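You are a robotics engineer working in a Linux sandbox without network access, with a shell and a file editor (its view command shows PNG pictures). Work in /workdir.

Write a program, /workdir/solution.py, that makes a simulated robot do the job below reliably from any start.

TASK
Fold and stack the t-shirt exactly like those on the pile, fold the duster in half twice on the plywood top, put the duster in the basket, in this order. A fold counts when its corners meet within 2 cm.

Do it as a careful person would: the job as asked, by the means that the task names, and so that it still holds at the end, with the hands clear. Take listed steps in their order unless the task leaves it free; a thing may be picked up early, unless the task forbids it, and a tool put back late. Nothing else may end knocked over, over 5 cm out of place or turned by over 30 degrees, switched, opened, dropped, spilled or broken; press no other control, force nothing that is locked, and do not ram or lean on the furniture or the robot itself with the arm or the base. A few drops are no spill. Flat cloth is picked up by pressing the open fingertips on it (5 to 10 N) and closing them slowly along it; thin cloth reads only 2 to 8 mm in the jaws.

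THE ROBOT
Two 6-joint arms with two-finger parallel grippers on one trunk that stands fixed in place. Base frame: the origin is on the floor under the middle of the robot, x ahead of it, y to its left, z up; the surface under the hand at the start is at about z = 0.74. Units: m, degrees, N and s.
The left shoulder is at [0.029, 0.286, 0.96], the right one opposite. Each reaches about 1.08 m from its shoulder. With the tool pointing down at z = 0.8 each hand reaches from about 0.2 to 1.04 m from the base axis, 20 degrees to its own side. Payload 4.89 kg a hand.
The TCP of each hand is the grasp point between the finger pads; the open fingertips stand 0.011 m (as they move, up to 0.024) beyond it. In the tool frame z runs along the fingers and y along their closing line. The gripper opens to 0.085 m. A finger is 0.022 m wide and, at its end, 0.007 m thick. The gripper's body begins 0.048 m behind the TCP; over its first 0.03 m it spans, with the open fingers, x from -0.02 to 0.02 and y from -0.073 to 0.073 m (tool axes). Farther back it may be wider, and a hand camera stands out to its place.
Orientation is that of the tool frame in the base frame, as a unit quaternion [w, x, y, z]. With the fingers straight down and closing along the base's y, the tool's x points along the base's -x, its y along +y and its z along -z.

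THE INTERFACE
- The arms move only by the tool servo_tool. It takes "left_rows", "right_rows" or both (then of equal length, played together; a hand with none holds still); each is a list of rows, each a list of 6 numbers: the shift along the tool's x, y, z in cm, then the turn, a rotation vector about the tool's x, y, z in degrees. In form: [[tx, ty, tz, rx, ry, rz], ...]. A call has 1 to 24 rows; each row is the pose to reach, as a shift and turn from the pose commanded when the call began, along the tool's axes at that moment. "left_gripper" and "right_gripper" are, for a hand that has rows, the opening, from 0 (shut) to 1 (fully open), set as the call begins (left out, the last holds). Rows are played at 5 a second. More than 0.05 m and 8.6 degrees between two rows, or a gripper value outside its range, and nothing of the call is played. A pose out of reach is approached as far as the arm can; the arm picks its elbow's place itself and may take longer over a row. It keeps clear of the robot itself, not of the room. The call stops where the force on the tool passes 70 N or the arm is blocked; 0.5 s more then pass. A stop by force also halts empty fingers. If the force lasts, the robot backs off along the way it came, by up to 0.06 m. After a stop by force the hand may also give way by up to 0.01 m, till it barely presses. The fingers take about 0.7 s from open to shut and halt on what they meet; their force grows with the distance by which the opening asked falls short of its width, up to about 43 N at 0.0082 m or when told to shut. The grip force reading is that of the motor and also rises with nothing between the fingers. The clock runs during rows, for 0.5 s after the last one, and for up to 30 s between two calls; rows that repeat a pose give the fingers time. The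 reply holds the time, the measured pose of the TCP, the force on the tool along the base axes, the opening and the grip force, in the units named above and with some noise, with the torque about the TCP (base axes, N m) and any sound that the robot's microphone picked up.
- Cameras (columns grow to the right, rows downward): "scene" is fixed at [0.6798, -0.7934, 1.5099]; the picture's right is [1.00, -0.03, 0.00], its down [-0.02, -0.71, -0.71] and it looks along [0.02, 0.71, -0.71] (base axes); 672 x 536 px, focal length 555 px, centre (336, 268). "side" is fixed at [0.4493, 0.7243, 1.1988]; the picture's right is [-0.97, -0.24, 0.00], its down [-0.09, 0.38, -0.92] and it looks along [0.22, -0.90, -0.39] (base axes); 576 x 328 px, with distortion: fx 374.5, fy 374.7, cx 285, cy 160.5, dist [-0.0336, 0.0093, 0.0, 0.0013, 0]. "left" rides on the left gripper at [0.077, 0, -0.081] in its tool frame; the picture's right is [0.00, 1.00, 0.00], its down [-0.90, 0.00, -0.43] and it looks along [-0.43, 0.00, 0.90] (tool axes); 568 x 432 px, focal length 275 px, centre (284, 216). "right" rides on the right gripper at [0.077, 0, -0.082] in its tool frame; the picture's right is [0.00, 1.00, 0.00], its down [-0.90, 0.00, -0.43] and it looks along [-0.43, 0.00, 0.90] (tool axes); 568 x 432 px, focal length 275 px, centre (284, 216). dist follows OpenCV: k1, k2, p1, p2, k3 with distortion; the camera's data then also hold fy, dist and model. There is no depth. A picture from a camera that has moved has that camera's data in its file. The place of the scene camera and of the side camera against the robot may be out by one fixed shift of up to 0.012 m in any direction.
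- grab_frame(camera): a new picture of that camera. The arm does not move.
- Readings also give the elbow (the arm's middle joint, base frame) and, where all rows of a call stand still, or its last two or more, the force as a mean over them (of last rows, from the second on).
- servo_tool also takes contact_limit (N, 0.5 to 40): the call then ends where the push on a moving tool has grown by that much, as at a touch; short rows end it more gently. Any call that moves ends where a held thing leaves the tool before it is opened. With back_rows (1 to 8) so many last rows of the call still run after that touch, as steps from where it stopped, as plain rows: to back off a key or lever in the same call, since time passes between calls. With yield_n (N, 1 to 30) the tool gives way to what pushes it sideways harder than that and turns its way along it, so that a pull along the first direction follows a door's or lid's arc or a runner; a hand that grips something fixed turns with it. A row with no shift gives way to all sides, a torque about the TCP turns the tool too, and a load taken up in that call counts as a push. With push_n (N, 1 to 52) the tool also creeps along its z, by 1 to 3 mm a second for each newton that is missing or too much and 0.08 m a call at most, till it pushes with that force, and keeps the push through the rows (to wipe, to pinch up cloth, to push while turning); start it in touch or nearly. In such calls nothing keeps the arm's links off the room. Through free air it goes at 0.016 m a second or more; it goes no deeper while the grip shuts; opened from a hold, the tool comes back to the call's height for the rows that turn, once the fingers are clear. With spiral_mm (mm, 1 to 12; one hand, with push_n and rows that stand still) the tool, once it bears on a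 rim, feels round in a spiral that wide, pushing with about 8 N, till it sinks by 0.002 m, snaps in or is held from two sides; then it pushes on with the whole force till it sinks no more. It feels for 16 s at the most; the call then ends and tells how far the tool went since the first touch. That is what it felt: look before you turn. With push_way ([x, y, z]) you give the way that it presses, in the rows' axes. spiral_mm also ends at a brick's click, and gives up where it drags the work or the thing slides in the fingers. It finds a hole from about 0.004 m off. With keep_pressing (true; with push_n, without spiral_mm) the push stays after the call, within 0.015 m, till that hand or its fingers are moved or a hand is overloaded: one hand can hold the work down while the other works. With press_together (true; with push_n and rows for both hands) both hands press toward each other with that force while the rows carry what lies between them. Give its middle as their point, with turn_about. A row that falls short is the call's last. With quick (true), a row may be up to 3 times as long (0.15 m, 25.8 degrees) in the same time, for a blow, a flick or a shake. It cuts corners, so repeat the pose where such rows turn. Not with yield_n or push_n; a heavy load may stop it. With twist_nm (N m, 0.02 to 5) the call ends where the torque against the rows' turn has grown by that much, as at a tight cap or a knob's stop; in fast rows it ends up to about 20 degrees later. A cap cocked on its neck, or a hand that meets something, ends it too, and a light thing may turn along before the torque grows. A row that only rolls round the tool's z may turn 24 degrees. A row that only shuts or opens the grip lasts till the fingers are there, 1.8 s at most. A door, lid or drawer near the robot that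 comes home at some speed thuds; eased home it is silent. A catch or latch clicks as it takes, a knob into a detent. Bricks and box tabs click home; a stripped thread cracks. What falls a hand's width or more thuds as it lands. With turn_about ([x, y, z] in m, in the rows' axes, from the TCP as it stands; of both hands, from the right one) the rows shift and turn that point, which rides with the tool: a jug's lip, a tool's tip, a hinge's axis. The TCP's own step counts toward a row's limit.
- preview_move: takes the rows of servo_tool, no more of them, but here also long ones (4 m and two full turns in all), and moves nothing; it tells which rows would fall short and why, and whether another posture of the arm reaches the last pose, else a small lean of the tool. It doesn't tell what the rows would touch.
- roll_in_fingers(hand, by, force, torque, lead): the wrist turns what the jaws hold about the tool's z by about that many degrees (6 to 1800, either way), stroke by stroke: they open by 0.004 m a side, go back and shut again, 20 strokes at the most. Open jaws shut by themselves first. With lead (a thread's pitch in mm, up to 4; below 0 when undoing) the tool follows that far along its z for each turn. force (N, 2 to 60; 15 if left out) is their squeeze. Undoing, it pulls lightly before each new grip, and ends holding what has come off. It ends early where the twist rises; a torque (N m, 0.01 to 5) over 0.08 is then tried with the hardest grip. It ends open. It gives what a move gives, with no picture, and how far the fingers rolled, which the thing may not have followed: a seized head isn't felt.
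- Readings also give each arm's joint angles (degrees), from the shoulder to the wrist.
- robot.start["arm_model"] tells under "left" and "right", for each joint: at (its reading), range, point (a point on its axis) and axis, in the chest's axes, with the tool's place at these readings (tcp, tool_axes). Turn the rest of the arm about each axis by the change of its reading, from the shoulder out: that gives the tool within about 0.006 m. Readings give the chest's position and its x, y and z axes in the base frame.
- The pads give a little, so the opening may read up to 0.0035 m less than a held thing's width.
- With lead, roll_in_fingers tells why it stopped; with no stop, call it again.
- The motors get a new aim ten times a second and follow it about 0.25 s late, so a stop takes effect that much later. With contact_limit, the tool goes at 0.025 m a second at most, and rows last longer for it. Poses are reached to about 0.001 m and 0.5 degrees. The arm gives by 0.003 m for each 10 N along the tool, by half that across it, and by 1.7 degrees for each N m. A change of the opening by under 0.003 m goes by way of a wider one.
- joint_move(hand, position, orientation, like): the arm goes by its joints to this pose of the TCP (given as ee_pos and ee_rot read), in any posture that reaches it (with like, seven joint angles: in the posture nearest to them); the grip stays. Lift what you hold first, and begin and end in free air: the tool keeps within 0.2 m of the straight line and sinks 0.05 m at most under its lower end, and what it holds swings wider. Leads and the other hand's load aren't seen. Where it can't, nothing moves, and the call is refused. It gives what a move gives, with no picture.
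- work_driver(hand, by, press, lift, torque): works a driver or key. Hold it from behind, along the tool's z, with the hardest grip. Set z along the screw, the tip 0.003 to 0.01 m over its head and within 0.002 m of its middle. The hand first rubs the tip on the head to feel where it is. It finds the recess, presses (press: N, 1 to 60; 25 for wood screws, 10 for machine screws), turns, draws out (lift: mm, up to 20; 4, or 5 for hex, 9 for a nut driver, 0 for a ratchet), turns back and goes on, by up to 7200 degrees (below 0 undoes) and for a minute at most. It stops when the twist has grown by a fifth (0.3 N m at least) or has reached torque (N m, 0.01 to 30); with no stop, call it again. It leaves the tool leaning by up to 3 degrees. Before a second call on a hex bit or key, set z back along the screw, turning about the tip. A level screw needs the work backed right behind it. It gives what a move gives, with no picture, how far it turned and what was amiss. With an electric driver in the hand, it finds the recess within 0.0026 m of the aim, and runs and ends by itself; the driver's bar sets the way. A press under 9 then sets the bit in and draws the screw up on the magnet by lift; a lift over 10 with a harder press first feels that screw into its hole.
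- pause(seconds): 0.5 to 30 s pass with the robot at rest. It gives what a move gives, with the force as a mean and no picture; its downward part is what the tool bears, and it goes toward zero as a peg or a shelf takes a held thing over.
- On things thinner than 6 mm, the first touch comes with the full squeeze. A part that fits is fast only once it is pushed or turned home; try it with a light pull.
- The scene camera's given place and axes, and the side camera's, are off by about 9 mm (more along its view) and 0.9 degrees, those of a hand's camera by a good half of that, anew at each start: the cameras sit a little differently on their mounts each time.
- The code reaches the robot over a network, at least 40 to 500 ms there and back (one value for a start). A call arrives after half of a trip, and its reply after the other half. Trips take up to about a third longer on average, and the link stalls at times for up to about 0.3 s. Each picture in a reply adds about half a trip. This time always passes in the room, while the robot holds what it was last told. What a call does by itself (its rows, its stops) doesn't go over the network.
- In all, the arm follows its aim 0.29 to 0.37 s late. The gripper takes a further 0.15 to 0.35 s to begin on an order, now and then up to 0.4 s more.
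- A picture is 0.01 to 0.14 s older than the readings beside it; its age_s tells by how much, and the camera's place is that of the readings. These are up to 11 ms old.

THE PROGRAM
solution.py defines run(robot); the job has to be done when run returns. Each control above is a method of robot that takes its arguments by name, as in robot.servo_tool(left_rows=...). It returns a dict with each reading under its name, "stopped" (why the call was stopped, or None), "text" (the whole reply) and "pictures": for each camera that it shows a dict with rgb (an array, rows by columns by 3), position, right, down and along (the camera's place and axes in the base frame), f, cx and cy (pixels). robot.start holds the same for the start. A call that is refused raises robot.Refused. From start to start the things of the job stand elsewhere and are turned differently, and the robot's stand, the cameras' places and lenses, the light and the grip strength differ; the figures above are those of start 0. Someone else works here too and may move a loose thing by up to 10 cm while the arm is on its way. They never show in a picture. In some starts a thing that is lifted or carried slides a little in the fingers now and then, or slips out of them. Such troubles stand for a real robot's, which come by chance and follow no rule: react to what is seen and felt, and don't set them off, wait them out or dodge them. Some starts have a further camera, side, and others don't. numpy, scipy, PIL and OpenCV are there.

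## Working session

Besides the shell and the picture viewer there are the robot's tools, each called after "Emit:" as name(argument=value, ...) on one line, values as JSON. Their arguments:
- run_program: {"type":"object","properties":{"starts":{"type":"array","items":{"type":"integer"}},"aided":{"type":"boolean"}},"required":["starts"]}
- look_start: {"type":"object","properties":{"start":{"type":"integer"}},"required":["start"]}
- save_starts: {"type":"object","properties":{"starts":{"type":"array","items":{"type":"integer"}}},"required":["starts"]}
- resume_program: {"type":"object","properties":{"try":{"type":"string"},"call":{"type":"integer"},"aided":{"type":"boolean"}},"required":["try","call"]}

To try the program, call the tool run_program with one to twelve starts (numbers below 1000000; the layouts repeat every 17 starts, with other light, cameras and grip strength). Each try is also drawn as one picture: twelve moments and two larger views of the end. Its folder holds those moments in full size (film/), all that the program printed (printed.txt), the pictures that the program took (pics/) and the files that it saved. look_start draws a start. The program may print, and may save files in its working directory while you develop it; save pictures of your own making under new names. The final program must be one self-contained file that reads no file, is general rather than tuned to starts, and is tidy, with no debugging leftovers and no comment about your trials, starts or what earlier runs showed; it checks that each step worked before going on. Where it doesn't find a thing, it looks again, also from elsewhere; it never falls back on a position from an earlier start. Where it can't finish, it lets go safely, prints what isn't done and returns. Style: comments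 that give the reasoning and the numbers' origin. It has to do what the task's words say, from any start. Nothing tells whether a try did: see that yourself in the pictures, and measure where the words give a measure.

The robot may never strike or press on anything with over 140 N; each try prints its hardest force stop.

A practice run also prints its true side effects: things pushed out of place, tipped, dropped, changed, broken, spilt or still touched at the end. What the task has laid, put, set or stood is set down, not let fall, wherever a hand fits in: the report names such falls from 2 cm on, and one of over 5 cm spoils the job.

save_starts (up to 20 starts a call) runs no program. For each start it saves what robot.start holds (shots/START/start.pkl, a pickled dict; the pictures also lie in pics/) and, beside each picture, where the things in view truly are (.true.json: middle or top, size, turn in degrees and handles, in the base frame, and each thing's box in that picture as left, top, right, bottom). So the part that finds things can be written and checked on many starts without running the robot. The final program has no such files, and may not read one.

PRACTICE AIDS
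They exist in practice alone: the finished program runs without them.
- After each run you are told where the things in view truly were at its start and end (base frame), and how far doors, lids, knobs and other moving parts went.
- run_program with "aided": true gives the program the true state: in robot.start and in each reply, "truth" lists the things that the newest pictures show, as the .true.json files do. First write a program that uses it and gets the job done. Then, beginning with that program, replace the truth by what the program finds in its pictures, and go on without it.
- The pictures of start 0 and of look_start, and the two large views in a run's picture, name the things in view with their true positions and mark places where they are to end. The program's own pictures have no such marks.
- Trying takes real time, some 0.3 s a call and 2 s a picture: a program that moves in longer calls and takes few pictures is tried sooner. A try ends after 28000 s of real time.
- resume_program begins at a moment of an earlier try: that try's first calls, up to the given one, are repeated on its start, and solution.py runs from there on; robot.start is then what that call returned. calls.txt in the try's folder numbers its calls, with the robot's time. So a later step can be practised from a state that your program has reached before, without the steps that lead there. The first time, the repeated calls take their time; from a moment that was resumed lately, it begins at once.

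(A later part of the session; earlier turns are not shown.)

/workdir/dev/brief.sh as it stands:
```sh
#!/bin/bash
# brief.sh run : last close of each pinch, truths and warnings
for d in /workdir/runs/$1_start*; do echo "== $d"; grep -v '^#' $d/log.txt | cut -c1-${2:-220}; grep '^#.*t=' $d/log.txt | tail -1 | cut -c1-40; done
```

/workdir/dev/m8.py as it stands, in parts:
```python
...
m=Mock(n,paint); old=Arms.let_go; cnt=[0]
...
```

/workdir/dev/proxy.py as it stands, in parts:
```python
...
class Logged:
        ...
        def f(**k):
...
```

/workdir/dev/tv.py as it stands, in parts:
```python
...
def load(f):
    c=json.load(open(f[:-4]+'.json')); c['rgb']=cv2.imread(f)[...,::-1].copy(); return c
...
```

Emit:
run_program(starts=[204,221,206,223])

```text
start 204: the program ran to its end; ended at 254 s after 153 calls; force stops 0; side effects: none; picture: runs/017_start204/film.png
truly, at the start (base frame, m): orange t-shirt middle [0.593, -0.445, 0.742]; duster middle [0.831, 0.083, 0.745]; plywood top top [0.63, -0.675, 0.74], turned -90.0 degrees; wash basket top [0.832, 0.081, 0.744], turned -79.0 degrees; folded orange t-shirt middle [0.433, 0.091, 0.769], turned -89.0 degrees; folded orange t-shirt middle [0.451, 0.096, 0.749], turned -91.0 degrees
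truly, at the end (base frame, m): orange t-shirt middle [0.539, -0.807, 0.746]; duster middle [0.567, -0.305, 0.745]; plywood top top [0.63, -0.675, 0.74], turned -90.0 degrees; wash basket top [0.832, 0.081, 0.744], turned -79.0 degrees; folded orange t-shirt middle [0.433, 0.091, 0.769], turned -89.0 degrees; folded orange t-shirt middle [0.451, 0.096, 0.749], turned -91.0 degrees; basket middle [0.832, 0.081, 0.767], turned -79.0 degrees
truly, parts that move: light switch rocker turns from -7 (shut) to 7 (open) degrees: 7 at the start, 7 to 7 on the way, 7 at the end

start 221: the program ran to its end; ended at 262 s after 160 calls; force stops 0; side effects: none; picture: runs/017_start221/film.png
truly, at the start (base frame, m): orange t-shirt middle [0.593, -0.445, 0.742]; duster middle [0.831, 0.082, 0.745]; plywood top top [0.63, -0.675, 0.74], turned -90.0 degrees; wash basket top [0.832, 0.081, 0.744], turned -79.0 degrees; basket middle [0.832, 0.081, 0.767], turned -79.0 degrees; folded orange t-shirt middle [0.434, 0.091, 0.769], turned -89.0 degrees; folded orange t-shirt middle [0.451, 0.096, 0.749], turned -91.0 degrees
truly, at the end (base frame, m): orange t-shirt middle [0.537, -0.807, 0.746]; duster middle [0.566, -0.311, 0.745]; wash basket top [0.832, 0.081, 0.744], turned -79.0 degrees; folded orange t-shirt middle [0.434, 0.091, 0.769], turned -89.0 degrees; folded orange t-shirt middle [0.451, 0.096, 0.749], turned -91.0 degrees; basket middle [0.832, 0.081, 0.767], turned -79.0 degrees
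truly, parts that move: light switch rocker turns from -7 (shut) to 7 (open) degrees: 7 at the start, 7 to 7 on the way, 7 at the end

start 206: the program ran to its end; ended at 255 s after 153 calls; force stops 0; side effects: none; picture: runs/017_start206/film.png
truly, at the start (base frame, m): orange t-shirt middle [0.598, -0.445, 0.742]; duster middle [0.845, 0.065, 0.745]; wash basket top [0.846, 0.063, 0.744], turned -86.0 degrees; folded orange t-shirt middle [0.434, 0.091, 0.769], turned -89.0 degrees; folded orange t-shirt middle [0.451, 0.096, 0.749], turned -91.0 degrees; basket middle [0.846, 0.063, 0.767], turned -86.0 degrees
truly, at the end (base frame, m): orange t-shirt middle [0.547, -0.809, 0.746]; duster middle [0.573, -0.31, 0.746]; wash basket top [0.846, 0.063, 0.744], turned -86.0 degrees; folded orange t-shirt middle [0.434, 0.091, 0.769], turned -89.0 degrees; folded orange t-shirt middle [0.451, 0.096, 0.749], turned -91.0 degrees; basket middle [0.846, 0.063, 0.767], turned -86.0 degrees
truly, parts that move: light switch rocker turns from -7 (shut) to 7 (open) degrees: 7 at the start, 7 to 7 on the way, 7 at the end

start 223: the program ran to its end; ended at 260 s after 153 calls; force stops 0; side effects: none; picture: runs/017_start223/film.png
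truly, at the start (base frame, m): orange t-shirt middle [0.598, -0.445, 0.742]; duster middle [0.845, 0.065, 0.745]; plywood top top [0.63, -0.675, 0.74], turned -90.0 degrees; wash basket top [0.846, 0.063, 0.744], turned -86.0 degrees; basket middle [0.846, 0.063, 0.767], turned -86.0 degrees
truly, at the end (base frame, m): orange t-shirt middle [0.546, -0.809, 0.745]; duster middle [0.569, -0.303, 0.744]; plywood top top [0.63, -0.675, 0.74], turned -90.0 degrees; wash basket top [0.846, 0.063, 0.744], turned -86.0 degrees; folded orange t-shirt middle [0.434, 0.091, 0.769], turned -89.0 degrees; folded orange t-shirt middle [0.451, 0.096, 0.749], turned -91.0 degrees; basket middle [0.846, 0.063, 0.767], turned -86.0 degrees
truly, parts that move: light switch rocker turns from -7 (shut) to 7 (open) degrees: 7 at the start, 7 to 7 on the way, 7 at the end
```

```bash
cd /workdir && dev/brief.sh 017 170
```

```text
== /workdir/runs/017_start204
   calibrate: ([-5.6, -1.0, 14.3, 3.0, 5.3, 6.1], 0.161)
   pinch: {'right': 0.0057}
spread 0.002 far 1.25
   find_duster: [0.835, 0.082] 10.8 size [0.248, 0.282] worst [0.003, 0.008, 0.01]
   has_moved: False
   pinch: {'left': 0.0023, 'right': 0.0026}
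   quad [ 0.586 -0.321] -29.8 [[-147, -64], [141, -59], [145, 62], [-139, 61]] worst 0.006
   pinch: {'left': 0.0055, 'right': 0.004}
   held 0.0281 0.0284
   quad [ 0.556 -0.306] -27.5 [[-71, -64], [68, -60], [73, 63], [-70, 62]] worst 0.03
   REGRASP [(0.025, 0.035, 12), (0.021, 0.022, 12), (0.016, 0.011, 12), (0.012, 0, 12)] 5 0.0055 0.0038
   hanging 0.0055 0.0037
   quad [ 0.561 -0.301] -27.2 [[-72, -61], [70, -60], [74, 61], [-72, 60]] worst 0.012
   REGRASP [(0.022, 0.03, 15), (0.022, 0.021, 8), (0.022, 0.013, -5), (0.02, 0, -15)] 5 0.0048 0.0041
   hanging 0.0041 0.0038
   quad [ 0.56  -0.305] -29.0 [[-69, -61], [67, -68], [72, 70], [-71, 59]] worst 0.006
   REGRASP [(0.028, 0.032, 25), (0.02, 0.022, 25), (0.013, 0.012, 25), (0.006, 0, 25)] 5 0.005 0.0042
   hanging 0.0047 0.0042
   quad [ 0.562 -0.302] -28.3 [[-70, -63], [67, -68], [72, 70], [-70, 60]] worst 0.006
   REGRASP [(0.03, 0.036, 10), (0.02, 0.022, 15), (0.01, 0.011, 22), (0.003, 0, 30)] 5 0.0036 0.004
   hanging 0.0023 0.0036
   quad [ 0.56  -0.302] -28.0 [[-70, -60], [70, -69], [71, 70], [-70, 59]] worst 0.013
#152 [992s t=253.8] <genexpr>/picture_fr
== /workdir/runs/017_start206
   calibrate: ([3.0, 5.1, -4.8, -6.1, -1.6, -4.1], 0.154)
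   pinch: {'right': 0.0037}
spread 0.002 far 1.8
   find_duster: [0.849, 0.063] 2.7 size [0.247, 0.285] worst [0.003, 0.007, 0.01]
   has_moved: False
   pinch: {'left': 0.0029, 'right': 0.0029}
   quad [ 0.588 -0.322] -30.4 [[-145, -63], [139, -59], [145, 61], [-139, 60]] worst 0.005
   pinch: {'left': 0.0063, 'right': 0.0048}
   held 0.0282 0.0279
   quad [ 0.561 -0.305] -32.0 [[-67, -64], [66, -67], [70, 68], [-69, 63]] worst 0.008
   REGRASP [(0.028, 0.032, 25), (0.02, 0.022, 25), (0.013, 0.012, 25), (0.006, 0, 25)] 5 0.0048 0.0039
   hanging 0.004 0.0036
   quad [ 0.563 -0.309] -31.9 [[-68, -63], [67, -67], [71, 68], [-70, 62]] worst 0.007
   REGRASP [(0.03, 0.036, 10), (0.02, 0.022, 15), (0.01, 0.011, 22), (0.003, 0, 30)] 5 0.0039 0.0036
   hanging 0.0026 0.0032
   quad [ 0.564 -0.311] -33.9 [[-68, -62], [66, -69], [70, 71], [-68, 61]] worst 0.007
   REGRASP [(0.025, 0.035, 12), (0.021, 0.022, 12), (0.016, 0.011, 12), (0.012, 0, 12)] 5 0.0044 0.0041
   hanging 0.0034 0.0041
   quad [ 0.56  -0.306] -30.2 [[-67, -60], [66, -69], [72, 71], [-71, 59]] worst 0.01
   REGRASP [(0.022, 0.03, 15), (0.022, 0.021, 8), (0.022, 0.013, -5), (0.02, 0, -15)] 5 0.002 0.0051
   hanging 0.002 0.0047
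   quad [ 0.567 -0.301] -29.8 [[-68, -58], [68, -75], [66, 75], [-66, 58]] worst 0.032
#152 [1038s t=254.3] <genexpr>/picture_f
== /workdir/runs/017_start221
   calibrate: ([-2.0, -1.4, 0.3, -6.5, 0.6, -1.5], 0.12)
   pinch: {'right': 0.004}
spread -0.001 far 1.25
   find_duster: [0.835, 0.083] 9.9 size [0.252, 0.285] worst [0.002, 0.007, 0.009]
   has_moved: False
   pinch: {'left': 0.0035, 'right': 0.0025}
   quad [ 0.589 -0.32 ] -30.1 [[-148, -63], [143, -60], [145, 63], [-140, 61]] worst 0.005
   pinch: {'left': 0.0058, 'right': 0.002}
   pinch: {'right': 0.0041}
   held 0.0275 0.0282
   quad [ 0.565 -0.302] -30.0 [[-71, -61], [73, -60], [71, 58], [-73, 63]] worst 0.008
   REGRASP [(0.022, 0.03, 15), (0.022, 0.021, 8), (0.022, 0.013, -5), (0.02, 0, -15)] 5 0.0065 0.0059
   hanging 0.0046 0.0049
   quad [ 0.564 -0.303] -31.1 [[-69, -64], [68, -65], [70, 65], [-70, 64]] worst 0.007
   REGRASP [(0.028, 0.032, 25), (0.02, 0.022, 25), (0.013, 0.012, 25), (0.006, 0, 25)] 5 0.0068 0.0045
   hanging 0.0031 0.0039
   quad [ 0.564 -0.305] -32.4 [[-70, -63], [69, -68], [71, 69], [-70, 62]] worst 0.008
   REGRASP [(0.03, 0.036, 10), (0.02, 0.022, 15), (0.01, 0.011, 22), (0.003, 0, 30)] 5 0.0044 0.0045
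   hanging 0.0025 0.0038
   quad [ 0.566 -0.307] -34.2 [[-70, -64], [69, -68], [70, 69], [-68, 62]] worst 0.008
   REGRASP [(0.025, 0.035, 12), (0.021, 0.022, 12), (0.016, 0.011, 12), (0.012, 0, 12)] 5 0.0067 0.0045
   hanging 0.002 0.0042
   quad [ 0.564 -0.309] -35.7 [[-70, -63], [68, -67], [70, 68], [-68, 62]] worst 0.007
#159 [998s t=261.4] <genexpr>/picture_fr
== /workdir/runs/017_start223
   calibrate: ([-1.0, -0.6, 5.6, -1.2, -0.1, -0.9], 0.144)
   pinch: {'right': 0.0041}
spread -0.001 far 1.8
   find_duster: [0.849, 0.063] 3.3 size [0.247, 0.283] worst [0.003, 0.007, 0.009]
   has_moved: False
   pinch: {'left': 0.0026, 'right': 0.0026}
   quad [ 0.587 -0.32 ] -30.0 [[-144, -62], [141, -61], [143, 63], [-140, 60]] worst 0.006
   pinch: {'left': 0.0064, 'right': 0.0035}
   held 0.0276 0.0279
   quad [ 0.562 -0.303] -29.8 [[-67, -62], [64, -67], [72, 70], [-69, 59]] worst 0.008
   REGRASP [(0.03, 0.036, 10), (0.02, 0.022, 15), (0.01, 0.011, 22), (0.003, 0, 30)] 5 0.0051 0.0042
   hanging 0.004 0.0042
   quad [ 0.563 -0.305] -31.4 [[-69, -60], [67, -66], [73, 68], [-71, 58]] worst 0.006
   REGRASP [(0.025, 0.035, 12), (0.021, 0.022, 12), (0.016, 0.011, 12), (0.012, 0, 12)] 5 0.0054 0.004
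   hanging 0.0043 0.004
   quad [ 0.567 -0.299] -29.9 [[-69, -63], [66, -67], [71, 70], [-68, 61]] worst 0.007
   REGRASP [(0.022, 0.03, 15), (0.022, 0.021, 8), (0.022, 0.013, -5), (0.02, 0, -15)] 5 0.0056 0.004
   hanging 0.0049 0.004
   quad [ 0.564 -0.303] -30.3 [[-69, -63], [67, -66], [71, 68], [-68, 61]] worst 0.007
   REGRASP [(0.028, 0.032, 25), (0.02, 0.022, 25), (0.013, 0.012, 25), (0.006, 0, 25)] 5 0.0059 0.0043
   hanging 0.0045 0.0043
   quad [ 0.566 -0.302] -30.2 [[-69, -64], [66, -68], [70, 70], [-68, 61]] worst 0.008
#152 [1072s t=259.3] <genexpr>/picture_f
```

```bash
cd /workdir && cat > dev/quads.py <<'EOF'
"""montage of the pictures just before each 'quad'/'find_duster' line of a run, cropped on the duster"""
import sys,re,glob,cv2,numpy as np
rows=[]
for d in sorted(glob.glob(f'/workdir/runs/{sys.argv[1]}_start*')):
    pics=sorted(f for f in glob.glob(d+'/pics/*.png') if not f.split('/')[-1].startswith('000'))
    k=-1; row=[]
    for l in open(d+'/log.txt'):
        if re.match(r'#\d+ picture',l): k+=1
        if re.match(r'\s+(quad|find_duster)',l):
            im=cv2.imread(pics[k]); m=((im[...,0].astype(int)-im[...,2])>50).astype('u1'); m=cv2.morphologyEx(m,cv2.MORPH_OPEN,np.ones((5,5)))
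            if not m.any(): continue
            x,y,w,h=cv2.boundingRect(m); s=int(max(w,h)*0.58); cx,cy=x+w//2,y+h//2
            im=cv2.copyMakeBorder(im,s,s,s,s,0)[cy:cy+2*s,cx:cx+2*s]; im=cv2.resize(im,(250,250),interpolation=cv2.INTER_CUBIC)
            cv2.putText(im,d[-3:]+' '+pics[k].split('/')[-1][:3],(3,12),0,0.45,(0,255,255),1); row.append(im)
    rows.append(row[int(sys.argv[2]) if len(sys.argv)>2 else 0:][:7])
n=max(map(len,rows)); cv2.imwrite('/workdir/tmp/m.png',np.vstack([np.hstack(r+[np.zeros((250,250,3),'u1')]*(n-len(r))) for r in rows]))
EOF
python3 dev/quads.py 017 1; ls runs/017_start223/pics/*.png | xargs -n1 basename | tr '\n' ' '
```

```text
000_left.png 000_right.png 000_scene.png 000_side.png 002_right.png 005_right.png 007_right.png 010_right.png 012_right.png 015_right.png 030_right.png 034_right.png 045_scene.png 046_right.png 048_scene.png 049_right.png 051_scene.png 052_right.png 054_scene.png 055_right.png 057_scene.png 058_right.png 063_right.png 073_scene.png 079_right.png 082_left.png 083_right.png 085_left.png 086_right.png 088_left.png 089_right.png 091_left.png 092_right.png 095_left.png 096_right.png 098_scene.png 104_right.png 106_left.png 107_right.png 109_left.png 110_right.png 113_left.png 114_right.png 116_left.png 117_right.png 119_left.png 120_right.png 123_scene.png 129_right.png 131_left.png 132_right.png 135_left.png 136_right.png 139_left.png 140_right.png 142_left.png 143_right.png 145_left.png 146_right.png 148_scene.png 154_right.png 156_left.png 157_right.png 160_left.png 161_right.png 163_left.png 164_right.png 167_left.png 168_right.png 170_left.png 171_right.png 173_scene.png 178_right.png 
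```

View /workdir/tmp/m.png

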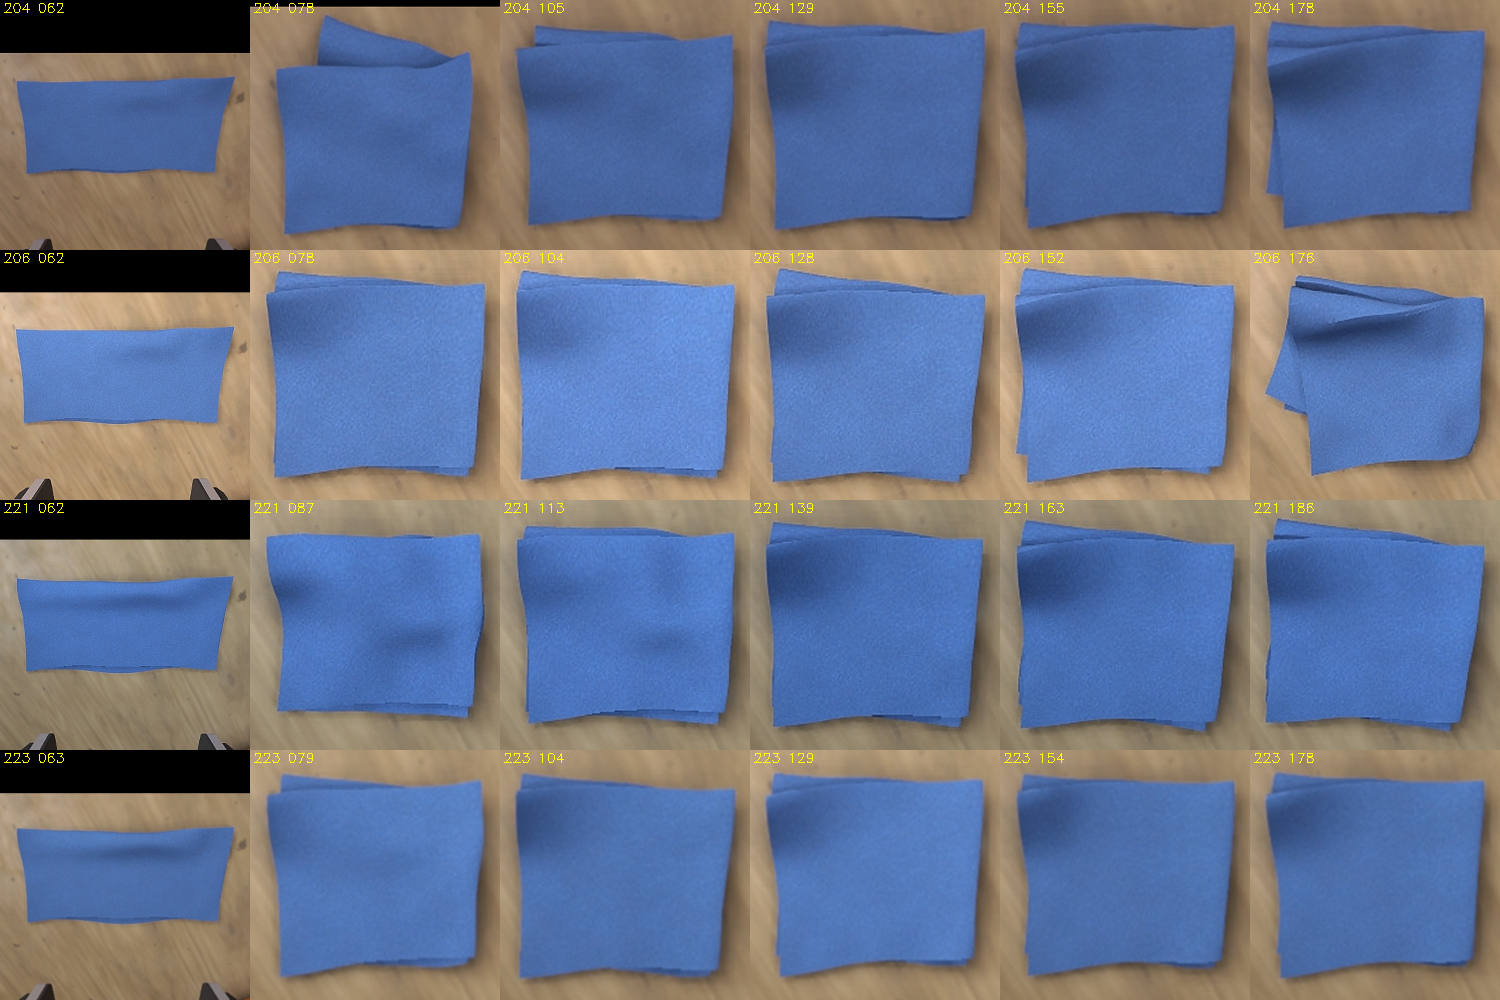

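```bash
cd /workdir && python3 - <<'EOF'
import cv2,numpy as np
d='runs/017_start223/pics/'
rows=[['082','085','088','091','095'],['106','109','113','116','119'],['131','135','139','142','145'],['156','160','163','167','170']]
out=[]
for r in rows:
    ims=[]
    for p in r:
        im=cv2.imread(d+p+'_left.png')[150:330,174:394]; im=cv2.resize(im,None,fx=1.4,fy=1.4,interpolation=cv2.INTER_CUBIC); im=np.clip(im*1.3,0,255).astype('u1'); cv2.putText(im,p,(3,12),0,0.45,(0,255,255),1); ims.append(im)
    out.append(np.hstack(ims))
cv2.imwrite('tmp/m.png',np.vstack(out))
EOF
grep -E '^#.*regrasp|REGRASP' runs/017_start223/log.txt | cut -c1-165 | sed -E 's/\[[0-9]+s //' | head -30
```

```text
#64 t=140.3] experiment/regrasp/go | l [0.529, -0.227, 0.778] F[0.0, -1.0, -1.0] o0.0359 | r [0.484, -0.316, 0.781] F[-0.2, 0.4, -0.2] o0.0366
#67 t=142.2] experiment/regrasp push | l [0.531, -0.228, 0.768] F[-1.4, 1.6, 5.7] o0.0363 | r [0.484, -0.315, 0.768] F[-2.1, -2.8, 5.8] o0.0366
#70 t=144.4] experiment/regrasp push | l [0.527, -0.225, 0.769] F[0.7, 0.6, 4.3] o0.0225 | r [0.48, -0.312, 0.769] F[-0.9, -1.4, 4.6] o0.022
#73 t=146.6] experiment/regrasp push | l [0.52, -0.222, 0.768] F[1.3, -1.2, 3.6] o0.0082 | r [0.474, -0.309, 0.768] F[0.3, -1.1, 3.4] o0.0108
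#76 t=148.8] experiment/regrasp shut | l [0.516, -0.221, 0.768] F[1.3, 0.8, 5.6] o0.0051 | r [0.47, -0.306, 0.767] F[-0.2, -0.3, 3.9] o0.0042
   REGRASP [(0.03, 0.036, 10), (0.02, 0.022, 15), (0.01, 0.011, 22), (0.003, 0, 30)] 5 0.0051 0.0042
#86 t=169.6] experiment/regrasp/go | l [0.531, -0.228, 0.78] F[0.3, 0.1, -1.1] o0.0357 | r [0.479, -0.312, 0.782] F[0.4, -0.3, -0.7] o0.0349
#89 t=171.5] experiment/regrasp push | l [0.53, -0.229, 0.769] F[-1.2, 2.6, 5.5] o0.0359 | r [0.48, -0.311, 0.769] F[-2.5, -2.8, 5.4] o0.0349
#92 t=173.0] experiment/regrasp push | l [0.531, -0.23, 0.768] F[-2.5, 1.8, 4.6] o0.0222 | r [0.482, -0.311, 0.768] F[-2.0, 0.4, 1.4] o0.0225
#95 t=176.3] experiment/regrasp push | l [0.532, -0.231, 0.769] F[1.5, -1.1, 5.5] o0.0094 | r [0.483, -0.313, 0.768] F[-0.2, -0.4, 3.3] o0.0099
#98 t=178.9] experiment/regrasp shut | l [0.533, -0.232, 0.769] F[-0.2, -0.6, 4.7] o0.0054 | r [0.484, -0.312, 0.767] F[-0.7, 1.1, 4.2] o0.004
   REGRASP [(0.025, 0.035, 12), (0.021, 0.022, 12), (0.016, 0.011, 12), (0.012, 0, 12)] 5 0.0054 0.004
#108 t=200.0] experiment/regrasp/go | l [0.53, -0.218, 0.783] F[0.1, -0.2, -0.5] o0.0301 | r [0.482, -0.307, 0.783] F[0.6, -0.1, 0.4] o0.03
#111 t=201.9] experiment/regrasp push | l [0.529, -0.22, 0.77] F[-0.9, 2.7, 6.4] o0.0304 | r [0.481, -0.307, 0.77] F[-2.3, -1.9, 5.6] o0.03
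#112 t=203.3] experiment/regrasp push | l [0.529, -0.22, 0.77] F[-0.5, 0.7, 4.2] o0.0304 | r [0.481, -0.307, 0.77] F[-0.5, 0.0, 2.7] o0.03
#115 t=205.5] experiment/regrasp push | l [0.535, -0.223, 0.768] F[0.3, 0.0, 1.7] o0.0214 | r [0.487, -0.31, 0.768] F[0.1, 0.0, 0.2] o0.0214
#118 t=207.7] experiment/regrasp push | l [0.544, -0.229, 0.77] F[1.0, -0.3, 7.3] o0.0096 | r [0.495, -0.315, 0.771] F[0.0, 0.5, 0.0] o0.0118
#121 t=209.8] experiment/regrasp shut | l [0.551, -0.232, 0.771] F[-1.0, 0.5, 8.5] o0.0056 | r [0.502, -0.319, 0.77] F[-1.9, 0.9, 9.4] o0.004
   REGRASP [(0.022, 0.03, 15), (0.022, 0.021, 8), (0.022, 0.013, -5), (0.02, 0, -15)] 5 0.0056 0.004
#131 t=230.4] experiment/regrasp/go | l [0.527, -0.224, 0.781] F[0.1, 0.1, -0.5] o0.0317 | r [0.479, -0.311, 0.784] F[0.5, 0.5, 0.3] o0.0317
#134 t=232.3] experiment/regrasp push | l [0.53, -0.228, 0.772] F[-1.9, 2.5, 6.0] o0.0317 | r [0.48, -0.312, 0.772] F[-2.6, -1.9, 5.6] o0.0321
#135 t=233.7] experiment/regrasp push | l [0.53, -0.227, 0.772] F[-1.1, 1.3, 4.1] o0.0317 | r [0.48, -0.312, 0.772] F[-2.0, -2.0, 6.1] o0.0321
#138 t=235.9] experiment/regrasp push | l [0.527, -0.226, 0.769] F[0.3, -0.6, 2.8] o0.0214 | r [0.478, -0.31, 0.77] F[0.9, -0.2, 3.4] o0.0214
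#141 t=238.0] experiment/regrasp push | l [0.525, -0.225, 0.768] F[0.4, -0.9, 4.4] o0.0119 | r [0.476, -0.309, 0.768] F[1.2, -0.4, 2.7] o0.0114
#144 t=244.4] experiment/regrasp shut | l [0.524, -0.225, 0.768] F[2.1, 0.1, 7.2] o0.0059 | r [0.476, -0.308, 0.768] F[0.3, -0.6, 4.8] o0.0043
   REGRASP [(0.028, 0.032, 25), (0.02, 0.022, 25), (0.013, 0.012, 25), (0.006, 0, 25)] 5 0.0059 0.0043
```

View /workdir/tmp/m.png

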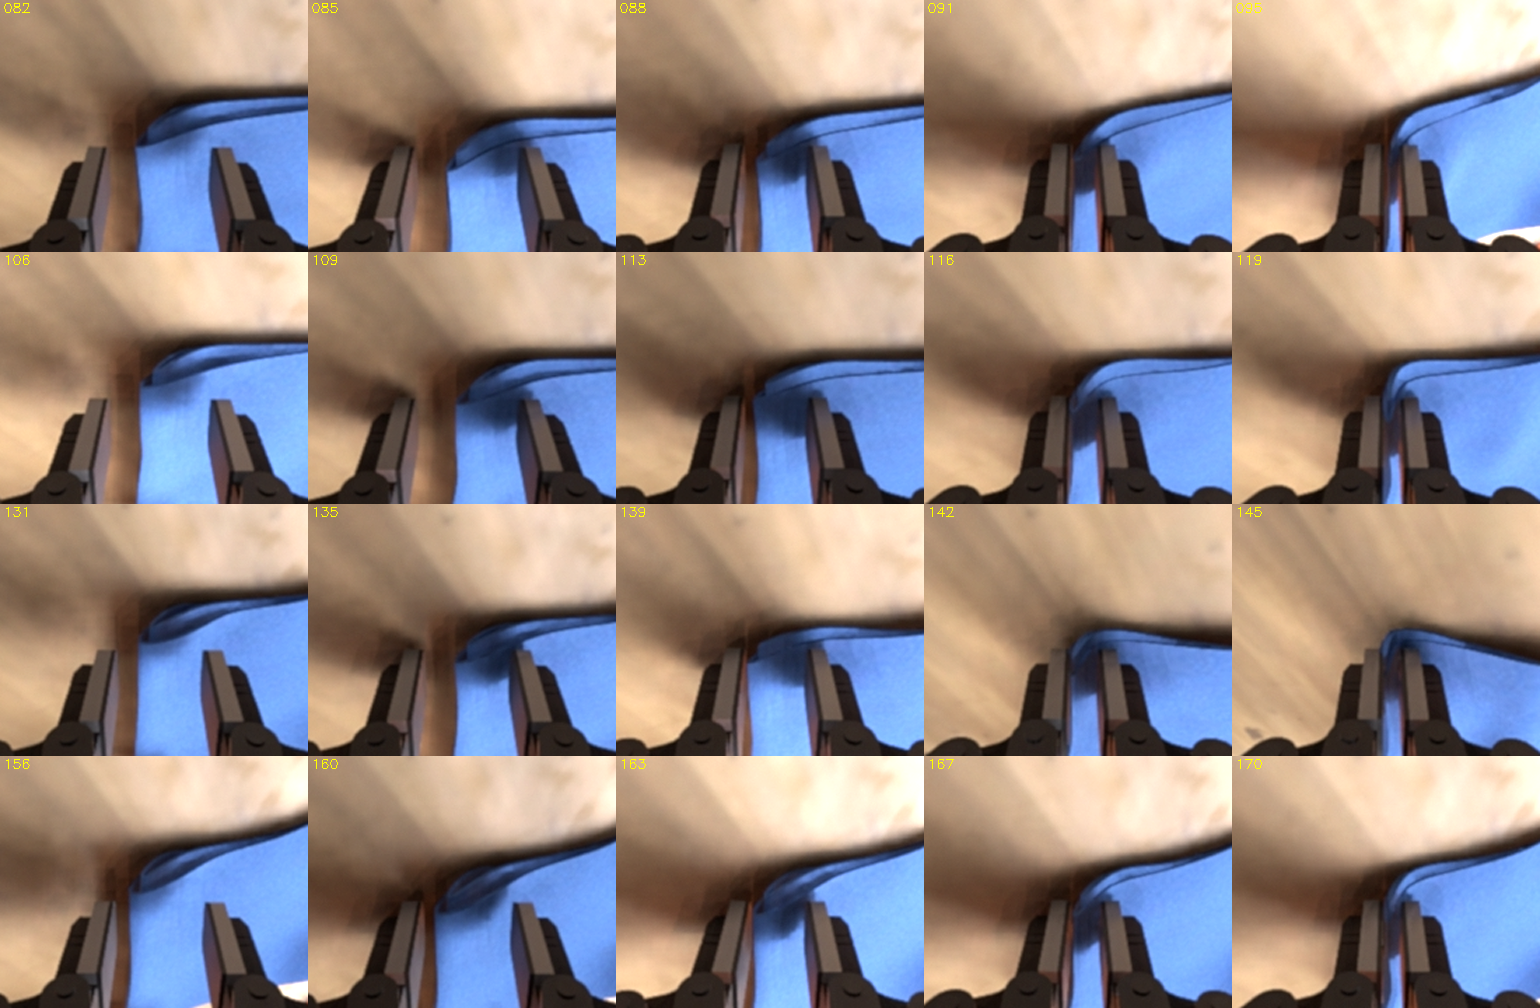

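```bash
cd /workdir && python3 - <<'EOF'
import cv2,numpy as np,glob,json
def crop(f,p=(0.6,-0.3,0.80),s=95,z=2.0):
    c=json.load(open(f.replace('.png','.json'))); d=np.array(p)-c['position']; x=c['cx']+c['f']*(d@c['right'])/(d@c['along']); y=c['cy']+c['f']*(d@c['down'])/(d@c['along'])
    im=cv2.imread(f); im=cv2.getRectSubPix(im,(2*s,2*s),(x,y)); im=cv2.resize(im,(240,240),interpolation=cv2.INTER_CUBIC); cv2.putText(im,f.split('start')[1][:3]+' '+f.split('/')[-1][:3],(3,12),0,0.45,(0,255,255),1); return im
rows=[]
for d in sorted(glob.glob('runs/017_start*')):
    fs=sorted(glob.glob(d+'/pics/*_scene.png'))[1:8]
    rows.append(np.hstack([crop(f,(0.63,-0.26,0.8),110) for f in fs]))
cv2.imwrite('tmp/m.png',np.vstack(rows))
EOF
for s in 204 206 221 223; do echo == $s; grep -B4 -A2 -m1 'held' runs/017_start$s/log.txt | grep '^#.*t=' | sed -E 's/\[[0-9]+s //' | cut -c1-160 | head -2;  grep -B6 -m1 'held' runs/017_start$s/log.txt | grep '^#.*t=' | sed -E 's/\[[0-9]+s //' | cut -c1-160 | head -1; done
```

```text
== 204
#59 t=116.9] experiment/lay/go | l [0.524, -0.233, 0.774] F[-2.2, -3.6, 0.6] o0.0055 | r [0.481, -0.312, 0.775] F[2.8, 3.4, 2.1] o0.0023
#60 t=119.8] lay/let_go/go | l [0.524, -0.233, 0.775] F[0.0, -0.7, 0.8] o0.0281 | r [0.481, -0.311, 0.776] F[0.4, 0.1, 0.3] o0.0284
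#57 t=113.8] experiment/go | l [0.691, -0.326, 0.904] F[-1.8, -4.7, 0.3] o0.0055 | r [0.648, -0.407, 0.906] F[1.9, 3.4, 0.4] o0.0023
== 206
#59 t=121.7] experiment/lay/go | l [0.53, -0.232, 0.771] F[0.2, -0.8, 1.4] o0.0059 | r [0.484, -0.312, 0.775] F[1.1, -1.0, 1.0] o0.004
#60 t=123.5] lay/let_go/go | l [0.53, -0.233, 0.771] F[0.5, 0.6, 0.5] o0.0282 | r [0.484, -0.312, 0.775] F[0.1, 1.0, -0.9] o0.0283
#57 t=118.5] experiment/go | l [0.691, -0.325, 0.903] F[-1.4, -0.5, -0.1] o0.0059 | r [0.649, -0.406, 0.904] F[-1.0, 0.2, 0.8] o0.0048
== 221
#66 t=126.9] experiment/lay/go | l [0.53, -0.23, 0.774] F[0.5, 0.7, 0.1] o0.0056 | r [0.484, -0.306, 0.774] F[0.2, 0.5, 0.1] o0.0041
#67 t=128.9] lay/let_go/go | l [0.529, -0.23, 0.774] F[0.3, 0.0, 1.0] o0.0275 | r [0.484, -0.306, 0.775] F[-0.2, -0.3, -0.7] o0.0282
#64 t=123.8] experiment/go | l [0.693, -0.324, 0.903] F[0.2, 0.1, 0.8] o0.0056 | r [0.65, -0.402, 0.906] F[0.6, -0.1, 0.1] o0.0041
== 223
#59 t=126.6] experiment/lay/go | l [0.529, -0.232, 0.774] F[1.0, -0.5, 0.8] o0.0045 | r [0.485, -0.308, 0.774] F[0.7, -0.7, 2.7] o0.0038
#60 t=128.3] lay/let_go/go | l [0.529, -0.232, 0.774] F[-0.4, 0.5, 0.2] o0.0276 | r [0.486, -0.308, 0.773] F[-0.2, 0.2, 0.1] o0.0279
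#57 t=123.4] experiment/go | l [0.692, -0.324, 0.904] F[0.8, 0.8, -0.2] o0.0045 | r [0.648, -0.402, 0.905] F[0.1, 0.0, 0.2] o0.0035
```

View /workdir/tmp/m.png

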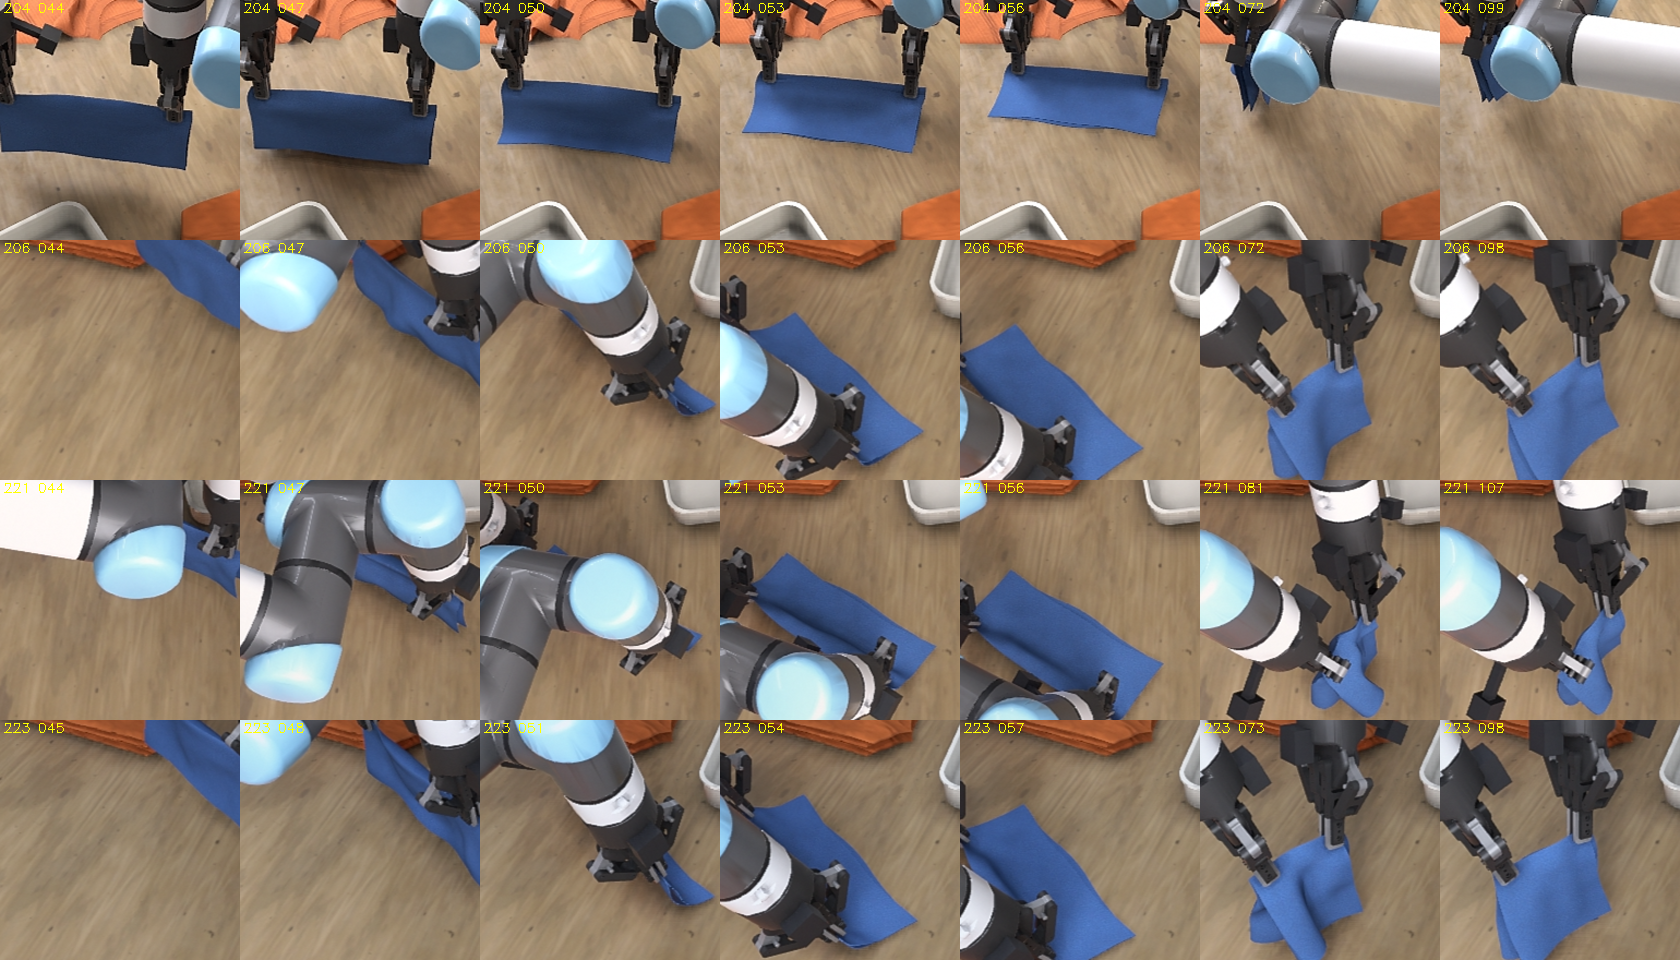

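```bash
cd /workdir && cat > dev/gap.py <<'EOF'
import sys,re,glob,numpy as np
for d in sorted(glob.glob(f'/workdir/runs/{sys.argv[1]}_start*')):
    print('==',d[-8:]); show=0; last=None; out=[]
    for l in open(d+'/log.txt'):
        m=re.match(r'#(\d+) \[.*?\] (.*?) \| l (\[.*?\]) F(\[.*?\]) o([-\d.e]+) \| r (\[.*?\]) F(\[.*?\]) o([-\d.e]+)',l)
        if not m: continue
        L,FL,R,FR=(np.array(eval(m.group(i))) for i in (3,4,6,7)); ol,orr=float(m.group(5)),float(m.group(8)); g=np.linalg.norm(L-R); e=(L-R)/g
        if max(ol,orr)<0.016:
            if 'shut' in m.group(2) and out: print('  '.join(out)); out=[]
            out.append(f"{m.group(2).split('/')[0][:9] if not out else ''} g{1000*g:.0f} T{(FR-FL)@e/2:.1f} ({1e3*ol:.1f},{1e3*orr:.1f})")
    print('  '.join(out))
EOF
python3 dev/gap.py 017; python3 dev/gap.py 016 | cut -c1-200 | grep -v '(0\.[0-3],\|,0\.[0-3])'
```

```text
== start204
pick_up g240 T0.1 (2.3,2.6)   g244 T3.5 (2.3,2.6)   g244 T1.9 (2.3,2.6)   g242 T2.4 (2.3,2.6)   g244 T2.7 (2.3,2.6)   g245 T4.5 (2.3,2.6)   g244 T2.3 (2.3,2.6)
experimen g88 T2.3 (5.5,4.0)   g92 T4.4 (5.5,2.3)   g90 T4.3 (5.5,2.3)   g94 T-0.3 (11.5,11.2)
experimen g94 T0.0 (5.5,3.8)   g96 T-0.0 (5.5,3.7)   g94 T-0.3 (5.5,4.1)   g92 T-0.7 (13.1,12.8)
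experimen g89 T-1.3 (4.8,4.1)   g93 T0.2 (4.1,3.8)   g92 T0.6 (4.1,3.8)   g98 T0.2 (12.5,11.7)
experimen g97 T-1.2 (5.0,4.2)   g100 T0.0 (4.7,4.2)   g99 T-0.1 (4.7,4.2)   g100 T-0.7 (12.9,11.2)
experimen g98 T-0.5 (3.6,4.0)   g103 T2.5 (2.3,3.6)   g101 T0.8 (2.9,3.6)
== start206
pick_up g240 T-0.4 (2.9,2.9)   g243 T3.4 (2.9,2.9)   g244 T2.4 (2.9,2.9)   g244 T3.5 (2.9,2.9)   g243 T1.8 (2.9,2.9)   g242 T2.6 (2.9,2.9)   g243 T3.0 (2.9,2.9)
experimen g89 T0.5 (6.3,4.8)   g91 T0.4 (5.9,4.8)   g92 T0.1 (5.9,4.0)   g99 T-0.7 (12.2,12.1)
experimen g99 T0.2 (4.8,3.9)   g103 T1.0 (4.0,3.6)   g101 T1.1 (4.2,3.6)   g100 T-0.4 (9.3,10.2)
experimen g100 T-0.3 (3.9,3.6)   g103 T2.3 (2.6,3.2)   g102 T0.5 (2.7,3.2)   g101 T0.0 (12.1,9.9)
experimen g100 T-0.2 (4.4,4.1)   g103 T2.8 (3.4,4.1)   g101 T1.2 (3.6,4.1)   g98 T-0.5 (11.1,13.8)
experimen g98 T-0.3 (2.0,5.1)   g100 T0.7 (2.0,4.7)   g99 T-0.0 (2.0,4.7)
== start221
pick_up g244 T0.0 (3.5,2.5)   g240 T-0.6 (3.5,2.5)   g242 T0.3 (3.5,2.5)   g242 T0.1 (3.5,2.5)   g242 T-0.3 (3.5,2.5)   g243 T-0.1 (2.5,2.5)   g244 T0.6 (2.5,2.5)
experimen g93 T0.4 (5.8,2.0)   g89 T0.0 (5.6,4.1)   g89 T-0.2 (5.6,4.1)   g91 T-1.4 (12.5,12.8)
experimen g90 T-0.2 (6.5,5.9)   g95 T0.5 (4.6,4.9)   g93 T-0.0 (4.6,4.9)   g98 T-0.5 (11.9,11.1)
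experimen g98 T-0.3 (6.8,4.5)   g102 T1.3 (3.1,3.9)   g99 T-0.5 (3.5,3.9)   g101 T-0.0 (10.5,10.6)
experimen g101 T-0.7 (4.4,4.5)   g105 T1.1 (2.5,3.8)   g104 T0.2 (2.9,3.8)   g101 T-1.3 (12.1,11.2)
experimen g100 T-0.7 (6.7,4.5)   g103 T-0.2 (2.0,4.2)   g103 T0.5 (2.3,4.2)
== start223
pick_up g240 T1.9 (2.6,2.6)   g237 T0.2 (2.6,2.6)   g239 T0.0 (2.6,2.6)   g238 T0.1 (2.6,2.6)   g239 T0.1 (2.6,2.6)   g240 T0.1 (2.6,2.6)   g239 T0.2 (2.6,2.6)
experimen g91 T0.9 (6.4,3.5)   g90 T-0.5 (4.5,3.5)   g88 T-0.2 (4.5,3.8)   g98 T-0.2 (8.2,10.8)
experimen g97 T-0.8 (5.1,4.2)   g101 T0.3 (4.0,4.2)   g102 T-0.2 (4.0,4.2)   g96 T-0.1 (9.4,9.9)
experimen g94 T0.6 (5.4,4.0)   g98 T0.6 (4.3,4.0)   g96 T0.2 (4.3,3.5)   g99 T0.1 (9.6,11.8)
experimen g100 T-0.0 (5.6,4.0)   g101 T0.8 (4.9,4.0)   g100 T0.2 (4.9,3.6)   g97 T0.4 (11.9,11.4)
experimen g96 T-0.8 (5.9,4.3)   g102 T2.5 (4.5,4.3)   g98 T0.4 (4.5,3.9)
== start204
pick_up g620 T1.4 (3.6,3.9)   g641 T3.0 (3.6,3.9)   g639 T1.8 (3.1,3.9)
pick_up g620 T0.0 (3.4,3.5)   g640 T2.3 (3.4,3.5)   g640 T1.7 (3.4,3.5)
pick_up g177 T1.5 (7.1,7.7)   g190 T1.1 (7.1,7.7)   g182 T-0.1 (6.2,7.1)   g185 T0.9 (6.2,7.1)
pick_up g239 T1.4 (2.8,2.1)   g242 T3.8 (2.8,2.1)   g244 T3.6 (2.8,1.6)   g243 T1.7 (2.8,1.6)
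== start205
pick_up g620 T1.0 (4.0,3.2)   g638 T1.8 (4.0,3.2)   g638 T3.1 (4.0,3.2)
pick_up g621 T0.1 (3.3,3.8)   g639 T1.8 (3.3,3.8)   g640 T1.9 (3.3,3.8)
pick_up g213 T-0.7 (4.4,7.1)   g219 T0.6 (4.4,6.4)
pick_up g153 T0.0 (8.9,7.3)   g157 T0.9 (8.3,7.3)   g162 T1.5 (8.1,7.4)   g161 T1.3 (8.1,7.4)
pick_up g241 T1.1 (2.9,2.8)   g243 T3.7 (2.9,2.8)   g244 T2.4 (2.9,2.8)   g244 T3.2 (2.9,2.3)
pick_up g90 T-0.6 (7.4,3.3)   g95 T4.1 (6.7,3.3)   g95 T4.4 (6.7,2.2)
== start206
pick_up g620 T0.1 (4.0,4.1)   g639 T2.6 (3.5,4.1)   g640 T2.1 (3.5,3.7)
pick_up g620 T0.7 (3.5,4.3)   g640 T2.2 (3.5,4.3)   g638 T2.3 (3.5,4.3)
pick_up g177 T0.6 (7.2,6.4)   g187 T1.3 (7.0,6.4)   g186 T0.9 (7.0,5.9)   g184 T0.7 (7.0,5.9)
pick_up g241 T1.2 (2.9,2.5)   g244 T2.9 (2.9,2.5)   g246 T4.8 (2.9,2.5)   g245 T2.8 (2.9,2.5)
pick_up g88 T3.2 (3.4,2.5)   g98 T0.6 (3.4,2.9)   g96 T0.4 (3.4,4.5)
== start207
pick_up g619 T0.6 (4.5,3.6)   g638 T2.5 (4.1,3.6)   g638 T2.0 (3.5,3.6)
pick_up g620 T-0.6 (4.0,3.6)   g641 T1.3 (4.0,3.6)   g638 T1.2 (3.7,3.6)
pick_up g213 T0.1 (4.9,4.3)   g219 T0.2 (4.4,4.0)
pick_up g192 T-0.8 (8.2,8.5)   g196 T0.7 (8.2,8.1)   g201 T1.3 (7.6,6.9)   g202 T2.4 (7.6,6.9)
pick_up g244 T0.0 (2.9,3.0)   g248 T3.4 (2.9,3.0)   g248 T0.9 (2.9,3.0)   g249 T3.0 (2.9,3.0)
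pick_up g90 T2.1 (6.9,3.2)   g95 T2.2 (4.9,1.9)   g95 T3.2 (4.9,1.9)
pick_up g94 T0.7 (2.9,3.0)
```

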